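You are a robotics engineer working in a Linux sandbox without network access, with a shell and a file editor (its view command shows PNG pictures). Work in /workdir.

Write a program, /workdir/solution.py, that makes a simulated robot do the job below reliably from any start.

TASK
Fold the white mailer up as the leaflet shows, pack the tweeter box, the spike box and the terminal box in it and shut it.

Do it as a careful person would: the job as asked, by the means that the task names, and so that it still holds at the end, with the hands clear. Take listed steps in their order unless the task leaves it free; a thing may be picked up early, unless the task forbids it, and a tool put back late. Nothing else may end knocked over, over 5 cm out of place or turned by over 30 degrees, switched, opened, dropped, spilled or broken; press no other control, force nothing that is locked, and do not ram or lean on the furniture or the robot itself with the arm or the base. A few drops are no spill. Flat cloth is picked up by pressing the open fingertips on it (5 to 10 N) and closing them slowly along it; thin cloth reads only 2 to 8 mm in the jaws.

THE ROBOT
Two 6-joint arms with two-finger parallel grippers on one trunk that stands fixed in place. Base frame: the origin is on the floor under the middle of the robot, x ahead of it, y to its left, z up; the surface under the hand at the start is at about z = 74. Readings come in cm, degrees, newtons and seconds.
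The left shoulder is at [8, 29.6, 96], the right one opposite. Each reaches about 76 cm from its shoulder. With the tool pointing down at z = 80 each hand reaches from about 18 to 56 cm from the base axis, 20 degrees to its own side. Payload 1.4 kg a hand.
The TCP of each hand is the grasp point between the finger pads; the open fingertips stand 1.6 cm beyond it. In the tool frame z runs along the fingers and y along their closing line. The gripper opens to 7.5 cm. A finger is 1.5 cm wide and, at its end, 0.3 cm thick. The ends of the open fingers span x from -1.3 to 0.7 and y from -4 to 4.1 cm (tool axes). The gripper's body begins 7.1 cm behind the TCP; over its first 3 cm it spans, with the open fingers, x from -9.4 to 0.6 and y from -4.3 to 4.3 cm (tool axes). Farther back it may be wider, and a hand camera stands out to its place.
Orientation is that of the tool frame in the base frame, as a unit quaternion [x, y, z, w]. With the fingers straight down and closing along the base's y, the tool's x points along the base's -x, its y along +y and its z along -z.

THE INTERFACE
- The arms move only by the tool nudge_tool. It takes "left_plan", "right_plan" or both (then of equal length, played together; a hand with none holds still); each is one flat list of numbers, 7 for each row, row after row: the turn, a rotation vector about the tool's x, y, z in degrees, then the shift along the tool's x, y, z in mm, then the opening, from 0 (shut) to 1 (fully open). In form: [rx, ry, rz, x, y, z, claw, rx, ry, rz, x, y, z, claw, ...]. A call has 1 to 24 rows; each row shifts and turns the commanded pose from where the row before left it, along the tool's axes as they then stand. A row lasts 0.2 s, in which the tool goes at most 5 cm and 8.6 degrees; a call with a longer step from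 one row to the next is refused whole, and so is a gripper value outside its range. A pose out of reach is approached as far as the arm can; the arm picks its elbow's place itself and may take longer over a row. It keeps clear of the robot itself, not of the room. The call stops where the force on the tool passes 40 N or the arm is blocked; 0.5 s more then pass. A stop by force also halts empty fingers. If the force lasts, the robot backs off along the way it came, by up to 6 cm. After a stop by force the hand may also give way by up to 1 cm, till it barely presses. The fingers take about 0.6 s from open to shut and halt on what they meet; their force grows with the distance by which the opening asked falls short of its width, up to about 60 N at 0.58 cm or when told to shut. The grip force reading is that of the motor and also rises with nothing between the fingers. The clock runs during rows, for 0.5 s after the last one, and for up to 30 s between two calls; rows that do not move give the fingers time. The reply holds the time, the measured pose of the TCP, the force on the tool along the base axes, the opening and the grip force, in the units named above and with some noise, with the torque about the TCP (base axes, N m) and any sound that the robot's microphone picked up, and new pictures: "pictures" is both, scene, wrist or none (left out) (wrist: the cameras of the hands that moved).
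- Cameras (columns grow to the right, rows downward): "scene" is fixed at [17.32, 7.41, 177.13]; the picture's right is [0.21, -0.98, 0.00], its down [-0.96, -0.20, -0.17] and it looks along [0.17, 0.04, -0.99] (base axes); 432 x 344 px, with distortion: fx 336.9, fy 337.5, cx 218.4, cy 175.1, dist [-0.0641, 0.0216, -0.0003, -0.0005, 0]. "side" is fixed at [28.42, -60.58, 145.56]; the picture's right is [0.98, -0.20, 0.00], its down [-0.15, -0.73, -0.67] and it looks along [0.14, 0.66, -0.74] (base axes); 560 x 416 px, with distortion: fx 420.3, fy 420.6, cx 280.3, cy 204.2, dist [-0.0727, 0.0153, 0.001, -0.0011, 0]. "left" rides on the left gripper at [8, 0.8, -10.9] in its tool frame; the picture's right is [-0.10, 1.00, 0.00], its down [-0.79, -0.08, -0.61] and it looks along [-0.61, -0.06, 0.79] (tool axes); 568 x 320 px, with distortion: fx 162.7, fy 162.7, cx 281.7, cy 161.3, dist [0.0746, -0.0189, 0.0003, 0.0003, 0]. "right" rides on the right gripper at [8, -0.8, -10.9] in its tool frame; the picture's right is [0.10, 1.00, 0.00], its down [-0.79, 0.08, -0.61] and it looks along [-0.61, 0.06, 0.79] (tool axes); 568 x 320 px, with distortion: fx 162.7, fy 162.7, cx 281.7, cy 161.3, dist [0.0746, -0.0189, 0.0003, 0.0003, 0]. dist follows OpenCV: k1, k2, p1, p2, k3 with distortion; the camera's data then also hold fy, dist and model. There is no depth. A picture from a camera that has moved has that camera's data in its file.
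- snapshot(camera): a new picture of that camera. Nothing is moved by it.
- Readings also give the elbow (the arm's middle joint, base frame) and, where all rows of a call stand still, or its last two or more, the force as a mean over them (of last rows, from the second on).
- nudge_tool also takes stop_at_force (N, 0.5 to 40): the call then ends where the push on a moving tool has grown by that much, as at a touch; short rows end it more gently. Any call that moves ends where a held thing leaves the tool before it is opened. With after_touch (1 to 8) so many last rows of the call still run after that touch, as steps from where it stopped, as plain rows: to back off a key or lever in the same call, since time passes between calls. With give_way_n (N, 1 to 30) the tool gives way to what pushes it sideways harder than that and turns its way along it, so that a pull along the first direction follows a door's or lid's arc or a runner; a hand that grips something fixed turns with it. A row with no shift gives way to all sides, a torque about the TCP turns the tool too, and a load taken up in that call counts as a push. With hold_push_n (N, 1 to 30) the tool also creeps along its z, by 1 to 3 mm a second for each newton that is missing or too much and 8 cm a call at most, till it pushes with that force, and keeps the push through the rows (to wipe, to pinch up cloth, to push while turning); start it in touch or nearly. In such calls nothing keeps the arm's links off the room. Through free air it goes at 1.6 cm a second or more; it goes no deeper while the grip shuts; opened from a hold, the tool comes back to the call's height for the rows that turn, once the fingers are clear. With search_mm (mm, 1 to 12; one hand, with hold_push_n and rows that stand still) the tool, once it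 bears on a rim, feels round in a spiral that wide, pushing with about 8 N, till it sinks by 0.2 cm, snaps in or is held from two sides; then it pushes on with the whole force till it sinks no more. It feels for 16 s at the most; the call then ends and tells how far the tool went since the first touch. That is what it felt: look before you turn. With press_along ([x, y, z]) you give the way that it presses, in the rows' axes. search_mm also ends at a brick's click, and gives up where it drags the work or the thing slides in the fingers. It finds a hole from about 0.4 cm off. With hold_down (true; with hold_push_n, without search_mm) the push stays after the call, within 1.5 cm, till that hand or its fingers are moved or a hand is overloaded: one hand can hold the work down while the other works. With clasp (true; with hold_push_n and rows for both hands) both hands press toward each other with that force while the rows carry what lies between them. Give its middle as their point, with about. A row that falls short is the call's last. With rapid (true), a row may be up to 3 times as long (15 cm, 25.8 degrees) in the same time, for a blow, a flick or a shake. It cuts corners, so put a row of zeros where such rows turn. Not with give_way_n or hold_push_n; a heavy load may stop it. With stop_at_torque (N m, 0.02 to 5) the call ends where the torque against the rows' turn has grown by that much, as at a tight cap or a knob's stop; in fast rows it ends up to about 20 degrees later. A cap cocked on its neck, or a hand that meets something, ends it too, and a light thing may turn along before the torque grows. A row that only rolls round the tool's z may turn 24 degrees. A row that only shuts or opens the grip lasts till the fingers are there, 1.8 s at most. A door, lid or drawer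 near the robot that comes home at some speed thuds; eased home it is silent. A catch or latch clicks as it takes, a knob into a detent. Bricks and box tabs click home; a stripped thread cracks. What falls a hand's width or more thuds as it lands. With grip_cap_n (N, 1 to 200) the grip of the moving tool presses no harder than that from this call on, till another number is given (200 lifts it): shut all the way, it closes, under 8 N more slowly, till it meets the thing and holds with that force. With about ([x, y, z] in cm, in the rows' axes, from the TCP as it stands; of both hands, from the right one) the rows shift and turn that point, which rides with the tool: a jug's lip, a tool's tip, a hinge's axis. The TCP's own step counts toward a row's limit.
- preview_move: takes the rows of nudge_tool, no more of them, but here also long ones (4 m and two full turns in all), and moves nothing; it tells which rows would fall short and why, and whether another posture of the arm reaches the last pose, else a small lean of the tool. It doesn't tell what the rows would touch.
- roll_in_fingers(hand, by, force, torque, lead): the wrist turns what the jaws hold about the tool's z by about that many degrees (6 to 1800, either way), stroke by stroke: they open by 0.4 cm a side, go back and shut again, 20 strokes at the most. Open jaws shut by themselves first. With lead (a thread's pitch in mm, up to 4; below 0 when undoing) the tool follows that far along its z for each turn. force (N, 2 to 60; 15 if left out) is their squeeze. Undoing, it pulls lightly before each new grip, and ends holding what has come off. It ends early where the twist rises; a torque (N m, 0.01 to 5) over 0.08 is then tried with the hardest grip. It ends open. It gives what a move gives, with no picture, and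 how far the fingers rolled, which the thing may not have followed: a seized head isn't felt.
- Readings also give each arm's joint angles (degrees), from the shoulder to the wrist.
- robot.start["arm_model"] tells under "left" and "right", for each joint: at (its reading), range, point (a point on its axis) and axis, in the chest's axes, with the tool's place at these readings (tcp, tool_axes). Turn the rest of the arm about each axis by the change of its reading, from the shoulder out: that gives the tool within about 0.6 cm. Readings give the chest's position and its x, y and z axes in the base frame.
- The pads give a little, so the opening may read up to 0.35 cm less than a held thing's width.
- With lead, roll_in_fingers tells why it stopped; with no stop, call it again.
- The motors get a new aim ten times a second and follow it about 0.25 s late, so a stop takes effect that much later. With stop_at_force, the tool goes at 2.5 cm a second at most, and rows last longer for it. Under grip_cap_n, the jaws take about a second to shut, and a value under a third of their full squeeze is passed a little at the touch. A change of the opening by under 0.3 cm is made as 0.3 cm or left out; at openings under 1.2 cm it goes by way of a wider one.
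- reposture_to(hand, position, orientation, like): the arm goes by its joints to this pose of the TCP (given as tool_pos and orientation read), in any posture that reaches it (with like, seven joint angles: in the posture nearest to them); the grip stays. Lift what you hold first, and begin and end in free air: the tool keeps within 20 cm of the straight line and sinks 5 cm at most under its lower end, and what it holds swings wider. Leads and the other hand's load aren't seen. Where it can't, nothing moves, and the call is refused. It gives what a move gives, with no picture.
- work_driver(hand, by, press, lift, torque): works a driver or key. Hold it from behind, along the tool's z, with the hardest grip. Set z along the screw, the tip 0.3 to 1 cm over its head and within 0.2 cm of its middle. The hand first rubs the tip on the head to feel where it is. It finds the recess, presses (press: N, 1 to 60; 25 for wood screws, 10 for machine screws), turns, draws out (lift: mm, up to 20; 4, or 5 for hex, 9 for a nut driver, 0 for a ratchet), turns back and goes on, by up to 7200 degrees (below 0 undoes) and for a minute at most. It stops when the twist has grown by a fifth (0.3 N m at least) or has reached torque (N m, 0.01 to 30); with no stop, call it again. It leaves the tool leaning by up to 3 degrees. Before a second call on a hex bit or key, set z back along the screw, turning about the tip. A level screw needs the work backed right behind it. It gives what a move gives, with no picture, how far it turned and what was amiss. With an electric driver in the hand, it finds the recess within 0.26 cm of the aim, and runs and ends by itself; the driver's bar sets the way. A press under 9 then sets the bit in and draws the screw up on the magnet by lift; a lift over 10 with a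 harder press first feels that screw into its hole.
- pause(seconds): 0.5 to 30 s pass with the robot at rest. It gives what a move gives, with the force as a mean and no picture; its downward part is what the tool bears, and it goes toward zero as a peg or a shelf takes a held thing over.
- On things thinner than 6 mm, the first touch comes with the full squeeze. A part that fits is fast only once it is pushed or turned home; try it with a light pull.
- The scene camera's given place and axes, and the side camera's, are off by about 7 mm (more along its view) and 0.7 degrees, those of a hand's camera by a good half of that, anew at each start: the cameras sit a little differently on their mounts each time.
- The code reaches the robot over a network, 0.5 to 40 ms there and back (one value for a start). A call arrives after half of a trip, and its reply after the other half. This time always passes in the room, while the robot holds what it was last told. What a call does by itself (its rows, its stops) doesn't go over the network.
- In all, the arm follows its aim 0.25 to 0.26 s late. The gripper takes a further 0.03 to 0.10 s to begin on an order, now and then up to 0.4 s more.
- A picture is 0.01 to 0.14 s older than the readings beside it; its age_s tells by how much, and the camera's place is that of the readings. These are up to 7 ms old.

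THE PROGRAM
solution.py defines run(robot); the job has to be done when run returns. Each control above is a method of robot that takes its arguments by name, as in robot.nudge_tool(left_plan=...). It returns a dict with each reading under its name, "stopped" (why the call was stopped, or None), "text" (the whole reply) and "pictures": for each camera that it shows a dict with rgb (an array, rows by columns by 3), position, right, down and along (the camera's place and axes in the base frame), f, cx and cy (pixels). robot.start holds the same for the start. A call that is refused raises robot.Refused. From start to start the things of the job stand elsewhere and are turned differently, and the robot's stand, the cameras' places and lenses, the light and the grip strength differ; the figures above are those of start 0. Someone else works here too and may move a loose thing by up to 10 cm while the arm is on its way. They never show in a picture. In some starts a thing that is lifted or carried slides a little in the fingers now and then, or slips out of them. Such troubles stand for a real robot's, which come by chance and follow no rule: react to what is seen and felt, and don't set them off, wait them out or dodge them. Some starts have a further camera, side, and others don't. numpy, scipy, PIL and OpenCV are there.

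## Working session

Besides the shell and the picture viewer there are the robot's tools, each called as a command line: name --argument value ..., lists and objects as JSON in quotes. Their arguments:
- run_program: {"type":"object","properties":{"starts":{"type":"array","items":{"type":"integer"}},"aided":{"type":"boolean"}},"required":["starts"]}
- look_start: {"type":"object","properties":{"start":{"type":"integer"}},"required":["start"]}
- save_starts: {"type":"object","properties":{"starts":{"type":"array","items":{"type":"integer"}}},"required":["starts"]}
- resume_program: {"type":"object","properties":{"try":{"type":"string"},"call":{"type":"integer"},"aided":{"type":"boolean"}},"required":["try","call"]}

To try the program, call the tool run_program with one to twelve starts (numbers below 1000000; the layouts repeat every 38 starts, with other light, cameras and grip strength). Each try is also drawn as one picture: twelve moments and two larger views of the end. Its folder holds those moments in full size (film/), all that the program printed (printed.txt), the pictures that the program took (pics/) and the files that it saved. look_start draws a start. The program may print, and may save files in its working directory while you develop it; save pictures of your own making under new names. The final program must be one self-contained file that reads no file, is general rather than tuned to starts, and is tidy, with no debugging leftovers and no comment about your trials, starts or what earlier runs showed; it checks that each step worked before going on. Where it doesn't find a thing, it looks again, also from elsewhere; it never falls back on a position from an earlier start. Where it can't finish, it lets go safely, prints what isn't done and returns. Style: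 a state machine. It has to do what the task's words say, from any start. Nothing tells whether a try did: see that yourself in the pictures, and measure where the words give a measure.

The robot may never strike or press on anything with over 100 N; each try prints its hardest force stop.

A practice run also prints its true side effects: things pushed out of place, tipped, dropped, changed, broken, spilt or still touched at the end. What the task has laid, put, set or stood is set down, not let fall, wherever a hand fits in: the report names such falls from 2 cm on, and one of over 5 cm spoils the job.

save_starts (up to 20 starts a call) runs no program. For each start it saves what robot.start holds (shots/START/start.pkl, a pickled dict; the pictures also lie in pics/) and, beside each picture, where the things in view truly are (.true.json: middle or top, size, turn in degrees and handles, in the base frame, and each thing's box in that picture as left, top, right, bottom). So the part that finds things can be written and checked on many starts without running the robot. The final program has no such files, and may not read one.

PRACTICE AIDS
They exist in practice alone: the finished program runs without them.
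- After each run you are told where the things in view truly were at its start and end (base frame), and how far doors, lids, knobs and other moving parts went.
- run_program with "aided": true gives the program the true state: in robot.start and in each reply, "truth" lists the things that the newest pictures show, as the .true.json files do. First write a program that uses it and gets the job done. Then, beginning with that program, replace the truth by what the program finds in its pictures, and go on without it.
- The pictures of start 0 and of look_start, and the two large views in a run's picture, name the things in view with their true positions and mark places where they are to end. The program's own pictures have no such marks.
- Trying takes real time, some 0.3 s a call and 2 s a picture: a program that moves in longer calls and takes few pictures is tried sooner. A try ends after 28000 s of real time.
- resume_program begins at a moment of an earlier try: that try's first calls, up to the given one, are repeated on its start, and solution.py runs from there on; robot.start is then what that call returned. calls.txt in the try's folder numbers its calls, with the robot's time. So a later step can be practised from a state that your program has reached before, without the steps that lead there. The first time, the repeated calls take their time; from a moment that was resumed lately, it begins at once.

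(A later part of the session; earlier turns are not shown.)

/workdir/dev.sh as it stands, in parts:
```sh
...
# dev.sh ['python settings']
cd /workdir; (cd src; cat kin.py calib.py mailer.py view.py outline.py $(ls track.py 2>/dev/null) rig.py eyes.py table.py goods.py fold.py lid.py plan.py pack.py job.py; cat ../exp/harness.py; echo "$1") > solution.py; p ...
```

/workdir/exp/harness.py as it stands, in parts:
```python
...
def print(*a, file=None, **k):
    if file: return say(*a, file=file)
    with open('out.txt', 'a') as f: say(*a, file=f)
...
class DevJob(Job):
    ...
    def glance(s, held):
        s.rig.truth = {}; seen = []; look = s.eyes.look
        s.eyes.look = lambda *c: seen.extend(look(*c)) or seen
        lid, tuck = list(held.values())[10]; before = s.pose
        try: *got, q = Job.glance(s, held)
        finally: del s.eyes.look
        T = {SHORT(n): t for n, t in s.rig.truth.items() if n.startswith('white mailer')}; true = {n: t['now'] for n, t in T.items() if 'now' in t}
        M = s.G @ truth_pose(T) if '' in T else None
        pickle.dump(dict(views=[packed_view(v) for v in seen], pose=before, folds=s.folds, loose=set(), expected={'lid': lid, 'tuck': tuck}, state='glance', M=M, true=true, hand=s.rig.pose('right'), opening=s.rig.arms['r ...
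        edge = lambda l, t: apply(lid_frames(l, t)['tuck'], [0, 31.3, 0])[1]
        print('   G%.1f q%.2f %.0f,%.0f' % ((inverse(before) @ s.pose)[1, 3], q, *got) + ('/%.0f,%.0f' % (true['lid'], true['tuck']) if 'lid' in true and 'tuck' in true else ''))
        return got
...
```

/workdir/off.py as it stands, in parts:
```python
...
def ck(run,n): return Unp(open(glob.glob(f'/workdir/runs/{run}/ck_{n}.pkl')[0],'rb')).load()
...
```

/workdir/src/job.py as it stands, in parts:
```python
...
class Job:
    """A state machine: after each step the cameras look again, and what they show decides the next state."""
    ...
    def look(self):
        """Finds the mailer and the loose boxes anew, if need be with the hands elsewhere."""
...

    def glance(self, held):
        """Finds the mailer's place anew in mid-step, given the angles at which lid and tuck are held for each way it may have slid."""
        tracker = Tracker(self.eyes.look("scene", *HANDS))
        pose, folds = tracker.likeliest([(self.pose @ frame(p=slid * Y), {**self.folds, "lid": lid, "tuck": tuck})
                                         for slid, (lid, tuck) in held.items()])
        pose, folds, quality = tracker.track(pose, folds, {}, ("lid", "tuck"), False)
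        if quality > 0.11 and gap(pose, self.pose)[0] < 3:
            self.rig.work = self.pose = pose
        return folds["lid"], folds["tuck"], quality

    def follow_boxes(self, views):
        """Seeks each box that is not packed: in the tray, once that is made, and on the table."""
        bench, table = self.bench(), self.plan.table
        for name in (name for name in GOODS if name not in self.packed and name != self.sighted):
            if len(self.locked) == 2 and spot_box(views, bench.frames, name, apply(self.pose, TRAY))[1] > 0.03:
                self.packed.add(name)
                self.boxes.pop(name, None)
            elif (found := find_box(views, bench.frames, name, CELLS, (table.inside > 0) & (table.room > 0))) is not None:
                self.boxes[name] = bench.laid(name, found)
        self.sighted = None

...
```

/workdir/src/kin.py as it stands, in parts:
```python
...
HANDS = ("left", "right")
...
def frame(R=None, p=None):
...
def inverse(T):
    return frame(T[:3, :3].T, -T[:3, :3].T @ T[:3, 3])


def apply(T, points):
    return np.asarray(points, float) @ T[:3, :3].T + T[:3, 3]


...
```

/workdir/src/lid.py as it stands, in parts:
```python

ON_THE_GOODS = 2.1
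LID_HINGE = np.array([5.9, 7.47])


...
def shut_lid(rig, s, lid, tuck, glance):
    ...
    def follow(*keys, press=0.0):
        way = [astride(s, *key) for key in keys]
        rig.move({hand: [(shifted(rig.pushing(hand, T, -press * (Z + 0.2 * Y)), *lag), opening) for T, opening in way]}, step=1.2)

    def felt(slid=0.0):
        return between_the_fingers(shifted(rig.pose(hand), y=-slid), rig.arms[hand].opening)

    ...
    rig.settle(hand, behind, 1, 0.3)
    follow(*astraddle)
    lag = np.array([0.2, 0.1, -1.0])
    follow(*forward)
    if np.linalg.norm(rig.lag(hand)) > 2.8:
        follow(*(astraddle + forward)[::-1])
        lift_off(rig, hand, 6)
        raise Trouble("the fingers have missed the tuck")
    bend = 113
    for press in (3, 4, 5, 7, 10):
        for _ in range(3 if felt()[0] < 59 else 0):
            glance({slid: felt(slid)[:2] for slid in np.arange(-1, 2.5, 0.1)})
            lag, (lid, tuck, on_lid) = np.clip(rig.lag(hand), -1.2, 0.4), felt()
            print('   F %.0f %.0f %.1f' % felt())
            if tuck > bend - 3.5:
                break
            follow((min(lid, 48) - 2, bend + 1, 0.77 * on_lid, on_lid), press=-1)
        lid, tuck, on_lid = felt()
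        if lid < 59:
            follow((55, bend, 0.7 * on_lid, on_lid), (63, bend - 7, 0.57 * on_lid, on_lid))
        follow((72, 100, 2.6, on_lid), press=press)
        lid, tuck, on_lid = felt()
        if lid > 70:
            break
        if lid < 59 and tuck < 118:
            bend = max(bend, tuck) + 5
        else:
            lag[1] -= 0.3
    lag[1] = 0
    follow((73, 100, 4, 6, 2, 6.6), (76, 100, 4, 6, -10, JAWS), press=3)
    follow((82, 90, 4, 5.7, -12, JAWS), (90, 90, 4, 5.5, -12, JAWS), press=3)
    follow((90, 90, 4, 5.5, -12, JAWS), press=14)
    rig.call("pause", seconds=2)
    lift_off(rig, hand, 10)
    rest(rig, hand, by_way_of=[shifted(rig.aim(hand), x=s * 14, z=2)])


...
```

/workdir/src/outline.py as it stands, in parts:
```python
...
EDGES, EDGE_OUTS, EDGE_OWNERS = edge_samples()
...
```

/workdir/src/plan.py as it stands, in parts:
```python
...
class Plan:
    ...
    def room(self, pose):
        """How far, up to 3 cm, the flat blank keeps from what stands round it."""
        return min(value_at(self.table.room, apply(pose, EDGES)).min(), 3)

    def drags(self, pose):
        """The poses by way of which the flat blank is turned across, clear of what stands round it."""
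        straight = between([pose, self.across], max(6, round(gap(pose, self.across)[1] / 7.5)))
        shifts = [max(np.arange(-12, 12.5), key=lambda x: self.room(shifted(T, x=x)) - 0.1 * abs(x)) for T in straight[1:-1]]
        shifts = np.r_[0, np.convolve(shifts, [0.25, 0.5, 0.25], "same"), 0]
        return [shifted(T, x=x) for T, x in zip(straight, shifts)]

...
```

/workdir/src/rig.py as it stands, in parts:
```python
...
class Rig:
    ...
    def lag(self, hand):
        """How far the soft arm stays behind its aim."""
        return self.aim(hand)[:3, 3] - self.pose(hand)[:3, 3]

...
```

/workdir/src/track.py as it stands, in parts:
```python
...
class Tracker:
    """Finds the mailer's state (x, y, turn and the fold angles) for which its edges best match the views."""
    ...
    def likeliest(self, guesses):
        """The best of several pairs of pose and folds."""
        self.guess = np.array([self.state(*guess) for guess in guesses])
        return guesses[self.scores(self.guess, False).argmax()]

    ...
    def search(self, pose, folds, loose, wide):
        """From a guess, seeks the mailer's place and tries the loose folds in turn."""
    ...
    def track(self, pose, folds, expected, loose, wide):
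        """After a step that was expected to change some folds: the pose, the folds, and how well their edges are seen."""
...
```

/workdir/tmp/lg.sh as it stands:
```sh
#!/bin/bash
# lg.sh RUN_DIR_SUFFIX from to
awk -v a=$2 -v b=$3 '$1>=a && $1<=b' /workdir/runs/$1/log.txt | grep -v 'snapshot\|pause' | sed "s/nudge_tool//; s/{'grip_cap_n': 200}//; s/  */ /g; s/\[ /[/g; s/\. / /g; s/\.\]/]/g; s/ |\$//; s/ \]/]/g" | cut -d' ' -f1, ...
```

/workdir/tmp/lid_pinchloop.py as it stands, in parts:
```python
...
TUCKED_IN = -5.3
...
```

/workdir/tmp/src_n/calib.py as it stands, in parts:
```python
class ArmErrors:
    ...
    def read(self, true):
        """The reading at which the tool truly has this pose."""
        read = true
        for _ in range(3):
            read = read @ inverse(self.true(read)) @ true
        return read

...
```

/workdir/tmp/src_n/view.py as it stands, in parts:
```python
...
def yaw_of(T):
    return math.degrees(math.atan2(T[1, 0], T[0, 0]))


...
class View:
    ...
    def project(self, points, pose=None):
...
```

```bash
cd /workdir; python3 - <<'P'
t=open('src/lid.py').read()
a=t.index('    bend = 113\n'); b=t.index('    lag[1] = 0\n')
t=t[:a]+'''    for press in (3, 4, 5, 7, 10):
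        if felt()[0] < 59:
            for _ in range(3):
                short = TUCKED_IN - glance({slid: felt(slid)[:2] for slid in np.arange(-1, 2.5, 0.1)})
                lag, (lid, tuck, on_lid) = np.clip(rig.lag(hand), -1.2, 0.4), felt()
                bend = np.clip(tuck + short, 108, 126)
                if short < 4.5:
                    break
                follow((min(lid, 48) - 2, bend, 0.77 * on_lid, on_lid), press=-1)
            on_lid = felt()[2]
            follow((55, bend, 0.7 * on_lid, on_lid), (63, bend - 8, 0.57 * on_lid, on_lid))
        follow((72, 100, 2.6, felt()[2]), press=press)
        if felt()[0] > 70:
            break
        lag[1] -= 0.3
'''+t[b:]
t=t.replace("ON_THE_GOODS = 2.1\n","ON_THE_GOODS = 2.1\nTUCKED_IN = 113\n")
open('src/lid.py','w').write(t)
t=open('src/job.py').read()
a=t.index('    def glance'); b=t.index('    def follow_boxes')
t=t[:a]+'''    def glance(self, held):
        """Given the angles at which fingers hold lid and tuck for each way the mailer may have slid, finds its place and the tuck's angle."""
        tracker = Tracker(self.eyes.look("scene", *HANDS))
        pose, guess = tracker.likeliest([(self.pose @ frame(p=slid * Y), {**self.folds, "lid": lid, "tuck": tuck})
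                                         for slid, (lid, tuck) in held.items()])
        pose, folds, quality = tracker.track(pose, guess, {}, ("lid", "tuck"), False)
        if quality > 0.13 and abs(folds["tuck"] - guess["tuck"]) < 14:
            self.rig.work = self.pose = pose
            return folds["tuck"]
        return held[min(held, key=abs)][1] - 2

'''+t[b:]
open('src/job.py','w').write(t)
t=open('exp/harness.py').read()
t=t.replace("try: *got, q = Job.glance(s, held)","try: got = Job.glance(s, held)")
t=t.replace("print('   G%.1f q%.2f %.0f,%.0f' % ((inverse(before) @ s.pose)[1, 3], q, *got)","print('   G%s %.0f(%.0f)' % ('?' if s.pose is before else '%.1f' % (inverse(before) @ s.pose)[1, 3], got, tuck)")
open('exp/harness.py','w').write(t)
P
sed -n '/^def shut_lid/,/^def press_lid/p' src/lid.py; tmp/lg.sh 104_start63 101 116 | cut -c1-230; sed -n '/#101/,/#117/p' runs/104_start63/out.txt | head; cat src/goods.py | head -30; cat src/plan.py
```

```text
def shut_lid(rig, s, lid, tuck, glance):
    """Brings the lid down between two fingers that keep the tuck bent in, steers the tuck behind the front wall and presses.

    Where the tuck is not bent far enough, or comes to stand on the wall, the fingers pinch it farther in."""
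    hand, lag = HAND_AT[s], np.zeros(3)

    def follow(*keys, press=0.0):
        way = [astride(s, *key) for key in keys]
        rig.move({hand: [(shifted(rig.pushing(hand, T, -press * (Z + 0.2 * Y)), *lag), opening) for T, opening in way]}, step=1.2)

    def felt(slid=0.0):
        return between_the_fingers(shifted(rig.pose(hand), y=-slid), rig.arms[hand].opening)

    astraddle = [(lid, tuck, 4.6, None, 5, JAWS), (lid + 6, (tuck + 103) / 2, 4.9, None, -2, JAWS), (lid + 9, 103, 5, None, -8, JAWS)]
    forward = [(5, 110, 4.8, 2.5), (18, 114, 4.8, 3.9), (30, 117, 4.8, 5.1), (41, 117, 4.7, 5.9)]
    behind = shifted(astride(s, *astraddle[0])[0], y=1.5, z=0.7)
    rig.travel({hand: [shifted(behind, x=s * 14, y=-3, z=3), shifted(behind, z=2.5)]}, JAWS)
    rig.settle(hand, behind, 1, 0.3)
    follow(*astraddle)
    lag = np.array([0.2, 0.1, -1.0])
    follow(*forward)
    if np.linalg.norm(rig.lag(hand)) > 2.8:
        follow(*(astraddle + forward)[::-1])
        lift_off(rig, hand, 6)
        raise Trouble("the fingers have missed the tuck")
    for press in (3, 4, 5, 7, 10):
        if felt()[0] < 59:
            for _ in range(3):
                short = TUCKED_IN - glance({slid: felt(slid)[:2] for slid in np.arange(-1, 2.5, 0.1)})
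                lag, (lid, tuck, on_lid) = np.clip(rig.lag(hand), -1.2, 0.4), felt()
                bend = np.clip(tuck + short, 108, 126)
                if short < 4.5:
                    break
                follow((min(lid, 48) - 2, bend, 0.77 * on_lid, on_lid), press=-1)
            on_lid = felt()[2]
            follow((55, bend, 0.7 * on_lid, on_lid), (63, bend - 8, 0.57 * on_lid, on_lid))
        follow((72, 100, 2.6, felt()[2]), press=press)
        if felt()[0] > 70:
            break
        lag[1] -= 0.3
    lag[1] = 0
    follow((73, 100, 4, 6, 2, 6.6), (76, 100, 4, 6, -10, JAWS), press=3)
    follow((82, 90, 4, 5.7, -12, JAWS), (90, 90, 4, 5.5, -12, JAWS), press=3)
    follow((90, 90, 4, 5.5, -12, JAWS), press=14)
    rig.call("pause", seconds=2)
    lift_off(rig, hand, 10)
    rest(rig, hand, by_way_of=[shifted(rig.aim(hand), x=s * 14, z=2)])


def press_lid(rig, s, lid):
102 l [41.7 13.1 77.6] z [-5 2] aim [41.6 13.2 77.6] F [0 0 1] g 0.0 | r [34.3 -23.5 77.6] z [-5 -1] aim [34.2 -23.6 77.6] F [1 -2 1] g 0.0 | 
103 l [39.3 10.6 74] z [-4 2] aim [36.6 8.9 72.7] F [5 4 7] g 0.0 | r [33.2 -20.5 74] z [-3 -2] aim [32.1 -17.9 73.1] F [3 -5 7] g 0.0 | 
104 l [32.1 13.1 74] z [-3 1] aim [30.9 12.2 73.1] F [2 1 6] g 0.0 | r [43.6 -16 74] z [-10 -6] aim [46.5 -11.5 72.5] F [-6 -7 7] g 0.0 | 
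105 l [25.7 9 74] z [-2 6] aim [27 4.9 73.5] F [-0 5 6] g 0.0 | r [51.8 -7.4 73.8] z [13 -2] aim [51.7 0.4 71.2] F [-0 -8 14] g 0.0 | 
106 l [24.1 5.2 74] z [-4 6] aim [26.5 1.2 73.5] F [-3 5 5] g 0.0 | r [53.4 -3.7 73.8] z [21 0] aim [51.5 4.2 70.4] F [-2 -10 16] g 0.0 | 
107 l [23.8 5.6 74.2] z [-5 7] aim [26.6 0.4 73.5] F [0 -1 -1] g 0.0 | r [53.5 -4.6 74.1] z [21 -2] aim [54.2 7.2 70.4] F [1 1 1] g 0.0 | 
108 l [24 4.3 74] z [-4 6] aim [26.6 0.4 73.5] F [-4 5 4] g 0.0 | r [55.2 2.9 74] z [24 13] aim [54.2 7.2 70.4] F [0 -2 3] g 0.0 | 
109 l [24 4.3 74] z [-4 6] aim [26.6 0.4 73.5] F [-2 5 4] g 0.0 | r [55.2 2.9 74] z [24 13] aim [54.2 7.2 70.4] F [-1 -3 3] g 0.0 | 
110 l [24 4.3 74] z [-4 6] aim [26.6 0.4 73.5] F [-4 4 5] g 0.0 | r [55.2 2.9 74] z [24 13] aim [54.2 7.2 70.4] F [0 -3 3] g 0.0 | 
111 l [24 4.3 74] z [-4 6] aim [26.6 0.4 73.5] F [-4 5 4] g 0.0 | r [55.2 2.9 74] z [24 13] aim [54.2 7.2 70.4] F [1 -3 3] g 0.0 | 
112 l [24 4.3 74] z [-4 6] aim [26.6 0.4 73.5] F [-5 5 4] g 0.0 | r [55.2 2.9 74] z [24 13] aim [54.2 7.2 70.4] F [1 -3 3] g 0.0 | 
113 l [23.9 4.2 74.1] z [-4 6] aim [23 4.5 81] F [0 1 1] g 0.0 | r [55.2 2.9 74] z [23 13] aim [56.1 3.1 81] F [0 -4 4] g 0.0 | 
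114 l [22.9 4.6 78.3] z [-4 6] aim [23 4.5 81] F [0 -1 -0] g 0.0 | r [54.1 3.3 77.1] z [17 13] aim [56.1 3.1 81] F [-1 -0 -1] g 0.0 | 
115 l [22.9 4.6 78.3] z [-4 6] aim [23 4.5 81] F [0 -1 -2] g 0.0 | r [54.1 3.3 77.1] z [17 13] aim [56.1 3.1 81] F [0 0 -1] g 0.0 | 
116 l [35.5 29.1 93.5] z [10 -0] aim [35.3 29 93.4] F [-2 0 -1] g 0.0 | r [35.4 -29.1 94] z [11 1] aim [35.3 -29 93.4] F [0 -0 1] g 0.0 | 
#101 turn_blank  
  >>107 row 1 (left): the arm was blocked (hand on something outside)
  >>108 left out of reach, : row 3 (row 3: the arm would meet the other arm; short by 0.8 cm and 1.0 degrees)
  >>108 right out of reach, : row 3 (row 3: the arm would meet the other arm; short by 2.9 cm and 5.0 degrees)
  >>109 right out of reach, : row 1 (row 1: the arm would meet the other arm; short by 2.8 cm and 4.0 degrees)
  >>110 right out of reach, : row 1 (row 1: the arm would meet the other arm; short by 2.8 cm and 4.0 degrees)
  >>111 right out of reach, : row 1 (row 1: the arm would meet the other arm; short by 2.8 cm and 4.0 degrees)
  >>112 right out of reach, : row 1 (row 1: the arm would meet the other arm; short by 3.1 cm and 4.0 degrees)
  >>113 right out of reach, : row 1 (row 1: the arm would meet the other arm; short by 0.9 cm and 0.0 degrees)
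  >>114 left out of reach, : row 5 (row 5: the arm would meet the other arm; short by 1.0 cm and 0.0 degrees)


GOODS = {"spike box": (7.5, 4.0, 1.6), "terminal box": (7.0, 4.5, 1.6), "tweeter box": (5.6, 5.6, 1.8)}


def footprint(name, margin=0.0):
    a, b = np.array(GOODS[name][:2]) / 2 + margin
    return np.array([(-a, -b, 0), (a, -b, 0), (a, b, 0), (-a, b, 0)])


def box_colour(view, rgb, name):
    """How far colours are those of a box: red for the spikes, green for the terminals, blue for the tweeter."""
    red, green = view.tint(rgb + 8)
    amount = {"spike box": np.minimum(red - 0.05, -1.5 * green - 0.1), "terminal box": np.minimum(green - 0.12, -red),
              "tweeter box": np.minimum(-red - 0.48, -red - 0.3 - green)}[name]
    return np.clip(amount / 0.3, 0, 1) * (rgb.max(-1) > 25)


def box_match(view, ink, name, poses, height, offsets):
    """For poses (x, y, yaw), how well a box's outline parts its colour from what lies round it."""
    corners, tall = footprint(name), GOODS[name][2]
    rim = np.linspace(corners, np.roll(corners, -1, 0), 8)[1:-1].reshape(-1, 3) @ [1, 1j, 0]
    outs = np.tile([-1j, 1, 1j, -1], 6)
    spin = np.exp(1j * np.radians(poses[:, 2:]))
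    rim, outs = rim * spin + poses[:, :1] + 1j * poses[:, 1:2], outs * spin
    facing = ((complex(*view.pose[:2, 3]) - rim) * outs.conj()).real > 0
    z = np.where(facing, height, height + tall)

    def ink_at(offset):
        p = rim + offset * outs


def rectangle(half, y0, y1):
    return np.array([(-half, y0, 0), (half, y0, 0), (half, y1, 0), (-half, y1, 0)], float)


def between(poses, count=8):
    return [blend(A, B, k / count) for A, B in zip(poses, poses[1:]) for k in range(count)] + poses[-1:]


class Plan:
    """Where the mailer lies for each stage: across the robot for its long walls, then facing it for all the rest."""
    STAGES = ("turning", "walls", "sliding", "sides", "packing")

    def __init__(self, table):
        self.table = table
        self.across = max((level(x, -3, 0) for x in np.arange(np.clip(table.front + 10.5, 36, 42), 42.5)),
                          key=lambda pose: self.room(pose) - 0.1 * abs(pose[0, 3] - 40))
        self.facing = level(np.clip(table.front + 10, 40, 41.5), np.clip(table.right + 35.5, 0, 1.5), -90)

    def room(self, pose):
        """How far, up to 3 cm, the flat blank keeps from what stands round it."""
        return min(value_at(self.table.room, apply(pose, EDGES)).min(), 3)

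    def drags(self, pose):
        """The poses by way of which the flat blank is turned across, clear of what stands round it."""
        straight = between([pose, self.across], max(6, round(gap(pose, self.across)[1] / 7.5)))
        shifts = [max(np.arange(-12, 12.5), key=lambda x: self.room(shifted(T, x=x)) - 0.1 * abs(x)) for T in straight[1:-1]]
        shifts = np.r_[0, np.convolve(shifts, [0.25, 0.5, 0.25], "same"), 0]
        return [shifted(T, x=x) for T, x in zip(straight, shifts)]

    def needs(self, stage, pose):
        """The cells of the table that card and hands pass low over: in this stage, and from this stage on."""
        k = self.STAGES.index(stage)
        across, facing = pose if k in (1, 2) else self.across, pose if k > 2 else self.facing
        cells = [blank_cells(between(self.drags(pose), 2)) if k == 0 else None,
                 blank_cells([across]) | cells_under([apply(across, rectangle(6, -22.5, 38.5))]),
                 cells_under(apply(T, r) for T in between([across, facing], 12) for r in (rectangle(25.3, -6, 6), rectangle(15.4, -8, 8))),
                 cells_under(apply(facing, r) for r in (rectangle(26.5, -14.5, 14.5), rectangle(37.5, -3.5, 6.7))),
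                 cells_under([apply(facing, rectangle(17, -14, 20))])]
        return cells[k], np.any(cells[k:], 0)


HOOKS = [(np.array([s * x, y, 0.0]), unit([-s, slant, 0])) for s in (-1, 1)
         for x, y, slant in ((15.9, -6.6, 1), (15.9, 6.6, -1), (12.2, 13.7, -0.13), (9.4, 24.9, -1))]


def squeezing(bench, poses):
    """For each hand, a way and forces by which two fingertips in opposed corners take the flat blank far along the poses."""
    def apart(pair):
        return pair[0][1, 3] > pair[1][1, 3] and bench.rig.arms_gap(*pair) > 2.2

    def hooked(hand, seat, way_in):
        seats = [apply(T, seat) for T in poses]
        return max((bench.following(hand, [apply(poses[0], seat - run_up * way_in), *seats]) for run_up in (3.2, 1.8)), key=len)

    ways = {(hand, k): hooked(hand, *hook) for hand in HANDS for k, hook in enumerate(HOOKS)}
    best, choice = 2, None
    for i, j in np.ndindex(len(HOOKS), len(HOOKS)):
        line = HOOKS[j][0] - HOOKS[i][0]
        if np.linalg.norm(line) < 18 or (opposed := min(unit(line) @ HOOKS[i][1], -unit(line) @ HOOKS[j][1])) < 0.7:
            continue
        count = len(list(takewhile(apart, zip(ways["left", i], ways["right", j]))))
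        if count + opposed - 1 > best:
            best, choice = count + opposed - 1, (count, {"left": (i, unit(line)), "right": (j, -unit(line))})
    if not choice:
        raise Trouble("the hands cannot reach round the blank")
    count, hooks = choice
    return {hand: (ways[hand, k][:count], [0 * Z] + [T[:3, :3] @ (2.5 * line + HOOKS[k][1]) for T in poses])
            for hand, (k, line) in hooks.items()}


def headings(way):
    """The directions in which the fingers' end arrives at the poses of a way; shorter where it hardly moves."""
    tips = np.array([apply(T, [0, 0, TIP]) for T in way])
    steps = np.diff(tips, axis=0, prepend=tips[:1])
    return steps / np.maximum(np.linalg.norm(steps, axis=1, keepdims=True), 1)


def sliding_aim(rig, hand, T, force, heading):
    aim = shifted(rig.pushing(hand, T, force + 2.5 * heading - 4 * Z), *0.15 * force - 0.3 * Z)
    return blend(T, aim, min(1, 6.5 / gap(T, aim)[0]))


def slide_fingers(rig, ways):
    """Sets shut fingers on the table and slides them along their ways, each pushing sideways with its forces."""
    rig.travel({hand: [shifted(way[0], z=8), shifted(way[0], z=3.5)] for hand, (way, _) in ways.items()}, 0)
    aims = {hand: [sliding_aim(rig, hand, *place) for place in zip(way, forces, headings(way))] for hand, (way, forces) in ways.items()}
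    rig.move({hand: way[:2] for hand, way in aims.items()}, step=0.6)
    longest = max(gap(A, B)[0] for way in aims.values() for A, B in zip(way[1:], way[2:]))
    rig.move({hand: between(way[1:], math.ceil(longest / 1.3)) for hand, way in aims.items()}, step=4.5)
    misses = np.array([(apply(way[-1], [0, 0, TIP]) - rig.tip(hand)) * [1, 1, 0] for hand, (way, _) in ways.items()])
    if len(ways) > 1:
        line = unit(rig.tip("left") - rig.tip("right"))
        misses -= np.outer((misses - misses.mean(0)) @ line, line)
    rig.move({hand: shifted(rig.aim(hand), *np.clip(miss, -3, 3)) for hand, miss in zip(ways, misses)}, step=1)
    loose = {hand: shifted(rig.pose(hand), *-0.3 * forces[len(way) - 1]) for hand, (way, forces) in ways.items()}
    rig.move({hand: [T, shifted(T, z=7)] for hand, T in loose.items()}, step=2)
    rest(rig, *ways)
```

```bash
cd /workdir; head -30 runs/104_start63/out.txt | grep -v '>>' | cut -c1-150; ls runs/104_start63/look_* | head -4; python3 - <<'P'
exec(open('/workdir/off.py').read())
ims=[]
for run in ('104_start63','104_start64','104_start69'):
    fs=sorted(glob.glob(f'runs/{run}/look_*.pkl')); o=open(f'runs/{run}/out.txt').read()
    n=int(re.search(r'>>(\d+) row \d+ \(\w+\): the arm was blocked',o).group(1))
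    f=[f for f in fs if int(f[-7:-4])>n][0]; d=look(f); print(run,n,f,d['pose'][:2,3],yaw_of(d['pose']),d['M'][:2,3],yaw_of(d['M']))
    row=[cv2.resize(np.clip(v.rgb-4,0,255).astype(np.uint8)[...,::-1],(460,345)) for v in d['views'] if v.camera in('scene','side')]
    ims.append(np.vstack(row))
cv2.imwrite('tmp/a.png',np.hstack(ims))
P
```

```text
#0 survey  
   table 18.5 -49.5 58.5 (40.0 -3.0 0) (29.8 -3.5 -102) ['scene', 'side']
#77 park tweeter left (42.0 46.0 24)
#101 turn_blank  
      moved to (37.2 -5.4 -11)
#128 turn_blank  
      moved to (40.6 -2.5 1)
#144 raise_front  
     front=17
#164 raise_back  
     lid=7
#184 stand_back  
     back=86 lid=-18 LbE=-36 RbE=-36
#209 stand_front  
     front=85 LfE=-36 RfE=-36
#230 slide  
     back=82 LfE=-15 LbE=-31 RfE=-14 RbE=-30 moved (0.0 -0.6 1)
#246 turn_ears right 
     back=89 RfE=88 RbE=91 ERR LbE -28/-38
#274 turn_ears left 
runs/104_start63/look_058.pkl
runs/104_start63/look_097.pkl
runs/104_start63/look_123.pkl
runs/104_start63/look_139.pkl
104_start63 107 runs/104_start63/look_123.pkl [29.8 -3.5] -101.5 [37.28 -5.35] -11.114477243034996
104_start64 111 runs/104_start64/look_124.pkl [27.3  9.3] -94.19999999999999 [33.95 -2.44] -22.499113557090133
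104_start69 145 runs/104_start69/look_158.pkl [27.7   4.15] -105.5 [37.94 -5.19] -13.021541072600993
```

View /workdir/tmp/a.png

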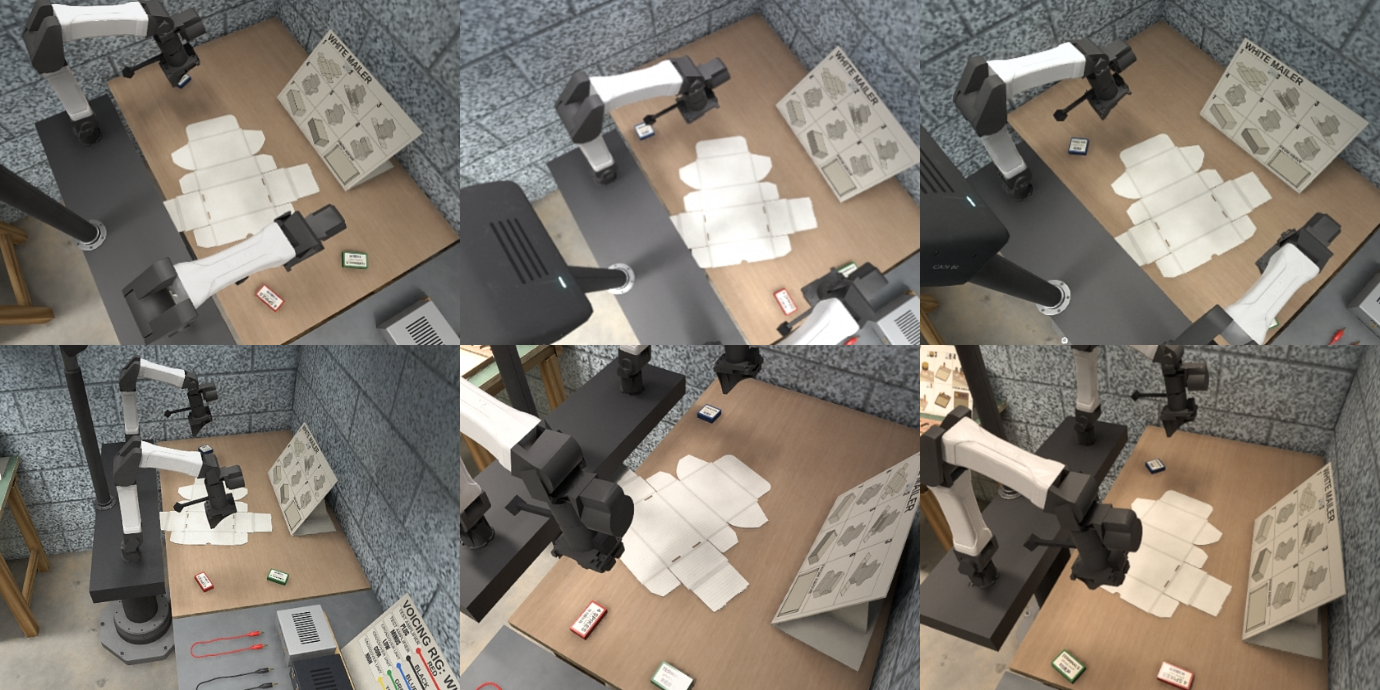

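```bash
cd /workdir; cat src/table.py; python3 - <<'P'
exec(open('/workdir/off.py').read())
for run,n in (('104_start63',101),('104_start64',105),('104_start69',139)):
    import glob
    c=sorted(int(f.split('_')[-1][:-4]) for f in glob.glob(f'runs/{run}/ck_*.pkl')); n=max(k for k in c if k<=n)
    j=ck(run,n); print(run,n)
    for T in j.plan.drags(j.pose):
        P=apply(T,EDGES); print('  %.1f %.1f %.0f r=%.1f room %.1f'%(T[0,3],T[1,3],yaw_of(T),np.linalg.norm(P[:,:2],axis=1).min(),j.plan.room(T)),end=';')
    print()
d=look('104_start63',123); v=[v for v in d['views'] if v.camera=='side'][0]
im=cv2.resize(np.clip(v.rgb-4,0,255).astype(np.uint8)[...,::-1],None,fx=3,fy=3,interpolation=cv2.INTER_CUBIC)
for r,z,c in ((8,74,(0,0,255)),(10,74,(0,255,0)),(12,74,(255,0,0)),(10,40,(0,255,255))):
    a=np.radians(np.arange(0,360,6)); 
    for p in v.project(np.c_[r*np.cos(a),r*np.sin(a),0*a+z]): cv2.circle(im,tuple((p*3+1).astype(int)),1,c,-1)
cv2.imwrite('tmp/a.png',im[480:1200,200:1000])
P
```

```text
CELLS = grid(np.arange(0, 96.0), np.arange(-75, 86.0), TABLE)
COLUMN = 8.5


def cells_under(outlines):
    """Marks the cells of the table that any of the outlines covers."""
    mask = np.zeros(CELLS.shape[:2], np.uint8)
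    for outline in outlines:
        cv2.fillPoly(mask, [np.round((outline - CELLS[0, 0])[:, 1::-1] * 16).astype(np.int32)], 1, shift=4)
    return mask > 0


def blank_cells(poses):
    return cells_under(apply(pose, outline) for pose in poses for outline in OUTLINES.values())


def distance_from(mask):
    """For each cell, how far off the nearest marked one is; below 0 inside the marks."""
    outside, inside = (cv2.distanceTransform(m.astype(np.uint8), cv2.DIST_L2, 5) for m in (~mask, mask))
    return np.clip(np.where(mask, 0.5 - inside, outside - 0.5), -99, 99)


def value_at(field, points):
    i, j = (np.clip(np.round(points[..., k] - CELLS[0, 0, k]).astype(int), 0, field.shape[k] - 1) for k in (0, 1))
    return field[i, j]


def run_round(good, start):
    """First and last index of the unbroken run of true values about an index."""
    bad = np.flatnonzero(~np.r_[False, good, False]) - 1
    return bad[bad < start].max() + 1, bad[bad > start].min() - 1


class Table:
    """The wooden top: its edges, and what stands on it or beside it and must be left alone."""

    def __init__(self, views, blank):
        wood, _, seen = np.sum([view.materials(CELLS) for view in views], 0)
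        self.known = (seen > 0) & (distance_from(blank_cells([blank])) > 1.5)
        self.bare = self.known & (wood > 0.45 * seen)
        x, y = CELLS[:, 0, 0], CELLS[0, :, 1]
        middle = (y > -36) & (y < 56)
        rows = self.bare[:, middle].sum(1) >= np.maximum(0.55 * self.known[:, middle].sum(1), 5)
        self.front = x[run_round(rows, np.searchsorted(x, 50))[0]] - 0.5
        middle = (x > self.front + 2) & (x < 62)
        columns = self.bare[middle].sum(0) >= 0.4 * self.known[middle].sum(0)
        self.right, self.left = y[list(run_round(columns, np.searchsorted(y, 0)))] + [-0.5, 0.5]
        self.inside = np.minimum(CELLS[..., 0] - self.front, np.minimum(CELLS[..., 1] - self.right, self.left - CELLS[..., 1]))
        other = cv2.morphologyEx((self.known & ~self.bare & (self.inside > 2)).astype(np.uint8), cv2.MORPH_OPEN, np.ones((3, 3), np.uint8))
        _, labels, sizes, _ = cv2.connectedComponentsWithStats(other)
        self.standing = (other > 0) & (sizes[labels, cv2.CC_STAT_AREA] > 200) | (CELLS[..., 1] > self.left + 1)
        self.room = distance_from(self.standing | (np.hypot(CELLS[..., 0], CELLS[..., 1]) < COLUMN))
104_start63 101
  29.8 -3.5 -102 r=16.8 room 3.0;  30.5 -3.5 -94 r=17.6 room 3.0;  31.3 -3.4 -87 r=17.9 room 3.0;  32.0 -3.4 -80 r=17.7 room 3.0;  32.7 -3.4 -72 r=17.4 room 3.0;  33.4 -3.3 -65 r=16.9 room 3.0;  34.2 -3.3 -58 r=16.6 room 3.0;  34.9 -3.2 -51 r=16.5 room 3.0;  35.6 -3.2 -44 r=17.0 room 3.0;  36.4 -3.2 -36 r=15.1 room 3.0;  37.1 -3.1 -29 r=13.6 room 3.0;  37.8 -3.1 -22 r=12.7 room 3.0;  38.5 -3.1 -14 r=12.9 room 3.0;  39.3 -3.0 -7 r=14.0 room 3.0;  40.0 -3.0 0 r=14.8 room 3.0;
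104_start64 105
  27.3 9.3 -94 r=13.5 room 3.0;  28.3 8.4 -87 r=15.5 room 3.0;  29.3 7.4 -80 r=17.0 room 3.0;  30.2 6.5 -72 r=17.6 room 3.0;  31.2 5.5 -65 r=17.5 room 3.0;  32.2 4.6 -58 r=16.9 room 3.0;  33.2 3.6 -51 r=16.2 room 3.0;  34.1 2.7 -43 r=16.0 room 3.0;  35.1 1.7 -36 r=16.4 room 3.0;  36.1 0.8 -29 r=14.4 room 3.0;  37.1 -0.2 -22 r=12.8 room 3.0;  38.0 -1.1 -14 r=12.4 room 3.0;  39.0 -2.1 -7 r=13.7 room 3.0;  40.0 -3.0 0 r=14.8 room 3.0;
104_start69 139
  27.7 4.2 -106 r=12.6 room 3.0;  28.6 3.6 -98 r=14.6 room 3.0;  29.5 3.1 -90 r=16.3 room 3.0;  30.3 2.6 -83 r=17.3 room 3.0;  31.2 2.1 -75 r=17.6 room 3.0;  32.1 1.6 -68 r=17.2 room 3.0;  33.0 1.1 -60 r=16.7 room 3.0;  33.9 0.6 -53 r=16.3 room 3.0;  34.7 0.1 -45 r=16.2 room 3.0;  35.6 -0.4 -38 r=16.5 room 3.0;  36.5 -1.0 -30 r=14.2 room 3.0;  37.4 -1.5 -23 r=12.8 room 3.0;  38.2 -2.0 -15 r=12.6 room 3.0;  39.1 -2.5 -8 r=13.9 room 3.0;  40.0 -3.0 0 r=14.8 room 3.0;
```

View /workdir/tmp/a.png

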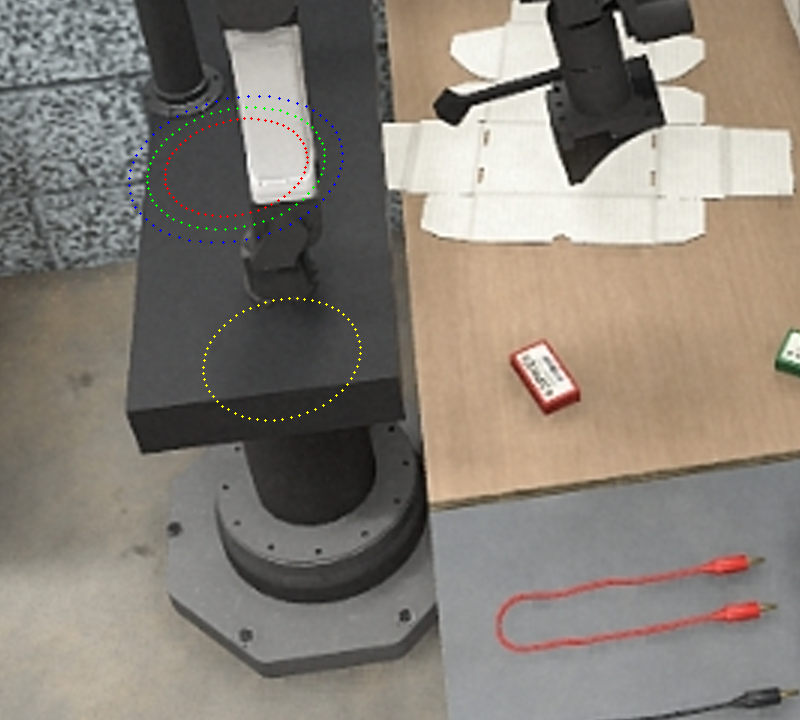

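```bash
cd /workdir; grep -n print src/*.py; wc -l src/*.py; cat tmp/sh.sh; cat tmp/last.sh; cat o.sh; cat dev.sh
```

```text
src/goods.py:6:def footprint(name, margin=0.0):
src/goods.py:21:    corners, tall = footprint(name), GOODS[name][2]
src/job.py:45:            print(f"{name.replace('_', ' ')}: {trouble}")
src/job.py:204:            print(f"letting go: {trouble}")
src/job.py:355:        print("The mailer is folded, packed and shut.")
src/job.py:358:        print(f"Stopped, because {reason}. Not done: {', '.join(job.undone())}.")
src/pack.py:20:    corners = footprint(name)
src/pack.py:51:        if any(depth_inside(apply(pose, footprint(other)), fingers).max() > -0.5 for other, pose in self.boxes.items() if other != name):
    82 src/calib.py
    71 src/eyes.py
   284 src/fold.py
    69 src/goods.py
   358 src/job.py
   176 src/kin.py
   162 src/lid.py
    62 src/mailer.py
   142 src/outline.py
   209 src/pack.py
    99 src/plan.py
   242 src/rig.py
    54 src/table.py
   214 src/track.py
   107 src/view.py
  2331 total
#!/bin/bash
# sh.sh RUN CALL dy [extra]
cd /workdir; ./dev.sh "RESUME=('$1',$2); WATCH=('lid','tuck'); WATCH_CAMS=('scene','left')
$4
def MAIN(job):
    job.rig.work=job.rig.work@frame(p=[0,$3,0]); job.run()"
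#!/bin/bash
cd /workdir; tmp/lg.sh $(ls runs | tail -1) ${1:-0} ${2:-9999} | sed 's/l \[-2[^|]*| //' | grep -v reposture | cut -c1-140
#!/bin/bash
# o.sh [RUN] [full]: out.txt of the newest (or given) run, all starts; routine lines are left out unless full
r=${1:-$(ls /workdir/runs | tail -1 | cut -c1-3)}
for d in /workdir/runs/$r*; do echo "== $(basename $d)"; python3 - $d/out.txt $2 <<'P'
import sys,re
t=open(sys.argv[1]).read()
t=re.sub(r' out of reach,\s*: row [\d, ]+\(row \d+: ',' OOR ',t); t=re.sub(r'the arm |cm and |\.0 degrees\)?|degrees\)?','',t)
t=re.sub(r' +',' ',t.replace('\n',' '))
if len(sys.argv)<3:
    t=re.sub(r' ERR [LR]inner 1?\d/-?0| >>\d+ row 1[12] \(\w+\): the held thing left the tool| [LR]inner=(9|1[0-3])\b| [LR][fb]E=(-\d+|8[4-9]|9[0-6])\b| [LR]outer=(8[6-9]|9[0-2])| [LR]inner=(8[5-9]|9[0-6])| back=8\d| lid=-(1\d|2[0-3])\b| front=(8[3-9]|9[0-2])','',t)
    t=re.sub(r' >>\d+ click, click',' C',t); t=t.replace("would meet the robot's body; short by",'body').replace('the held thing left the tool','SLIP').replace(" ['scene', 'side']",'').replace('turn_','').replace('raise_','r').replace('stand_','s').replace('roll_side','roll')
    t=re.sub(r' (sp|te|tw) in \((\S+) (\S+) \S+\) z1\.[0-2]',r' \2,\3',t).replace(' right',' R').replace(' left',' L')
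print(t)
P
done
#!/bin/bash
# dev.sh ['python settings']
cd /workdir; (cd src; cat kin.py calib.py mailer.py view.py outline.py $(ls track.py 2>/dev/null) rig.py eyes.py table.py goods.py fold.py lid.py plan.py pack.py job.py; cat ../exp/harness.py; echo "$1") > solution.py; python3 -m py_compile solution.py; python3 -m pyflakes solution.py 2>/dev/null | head
```

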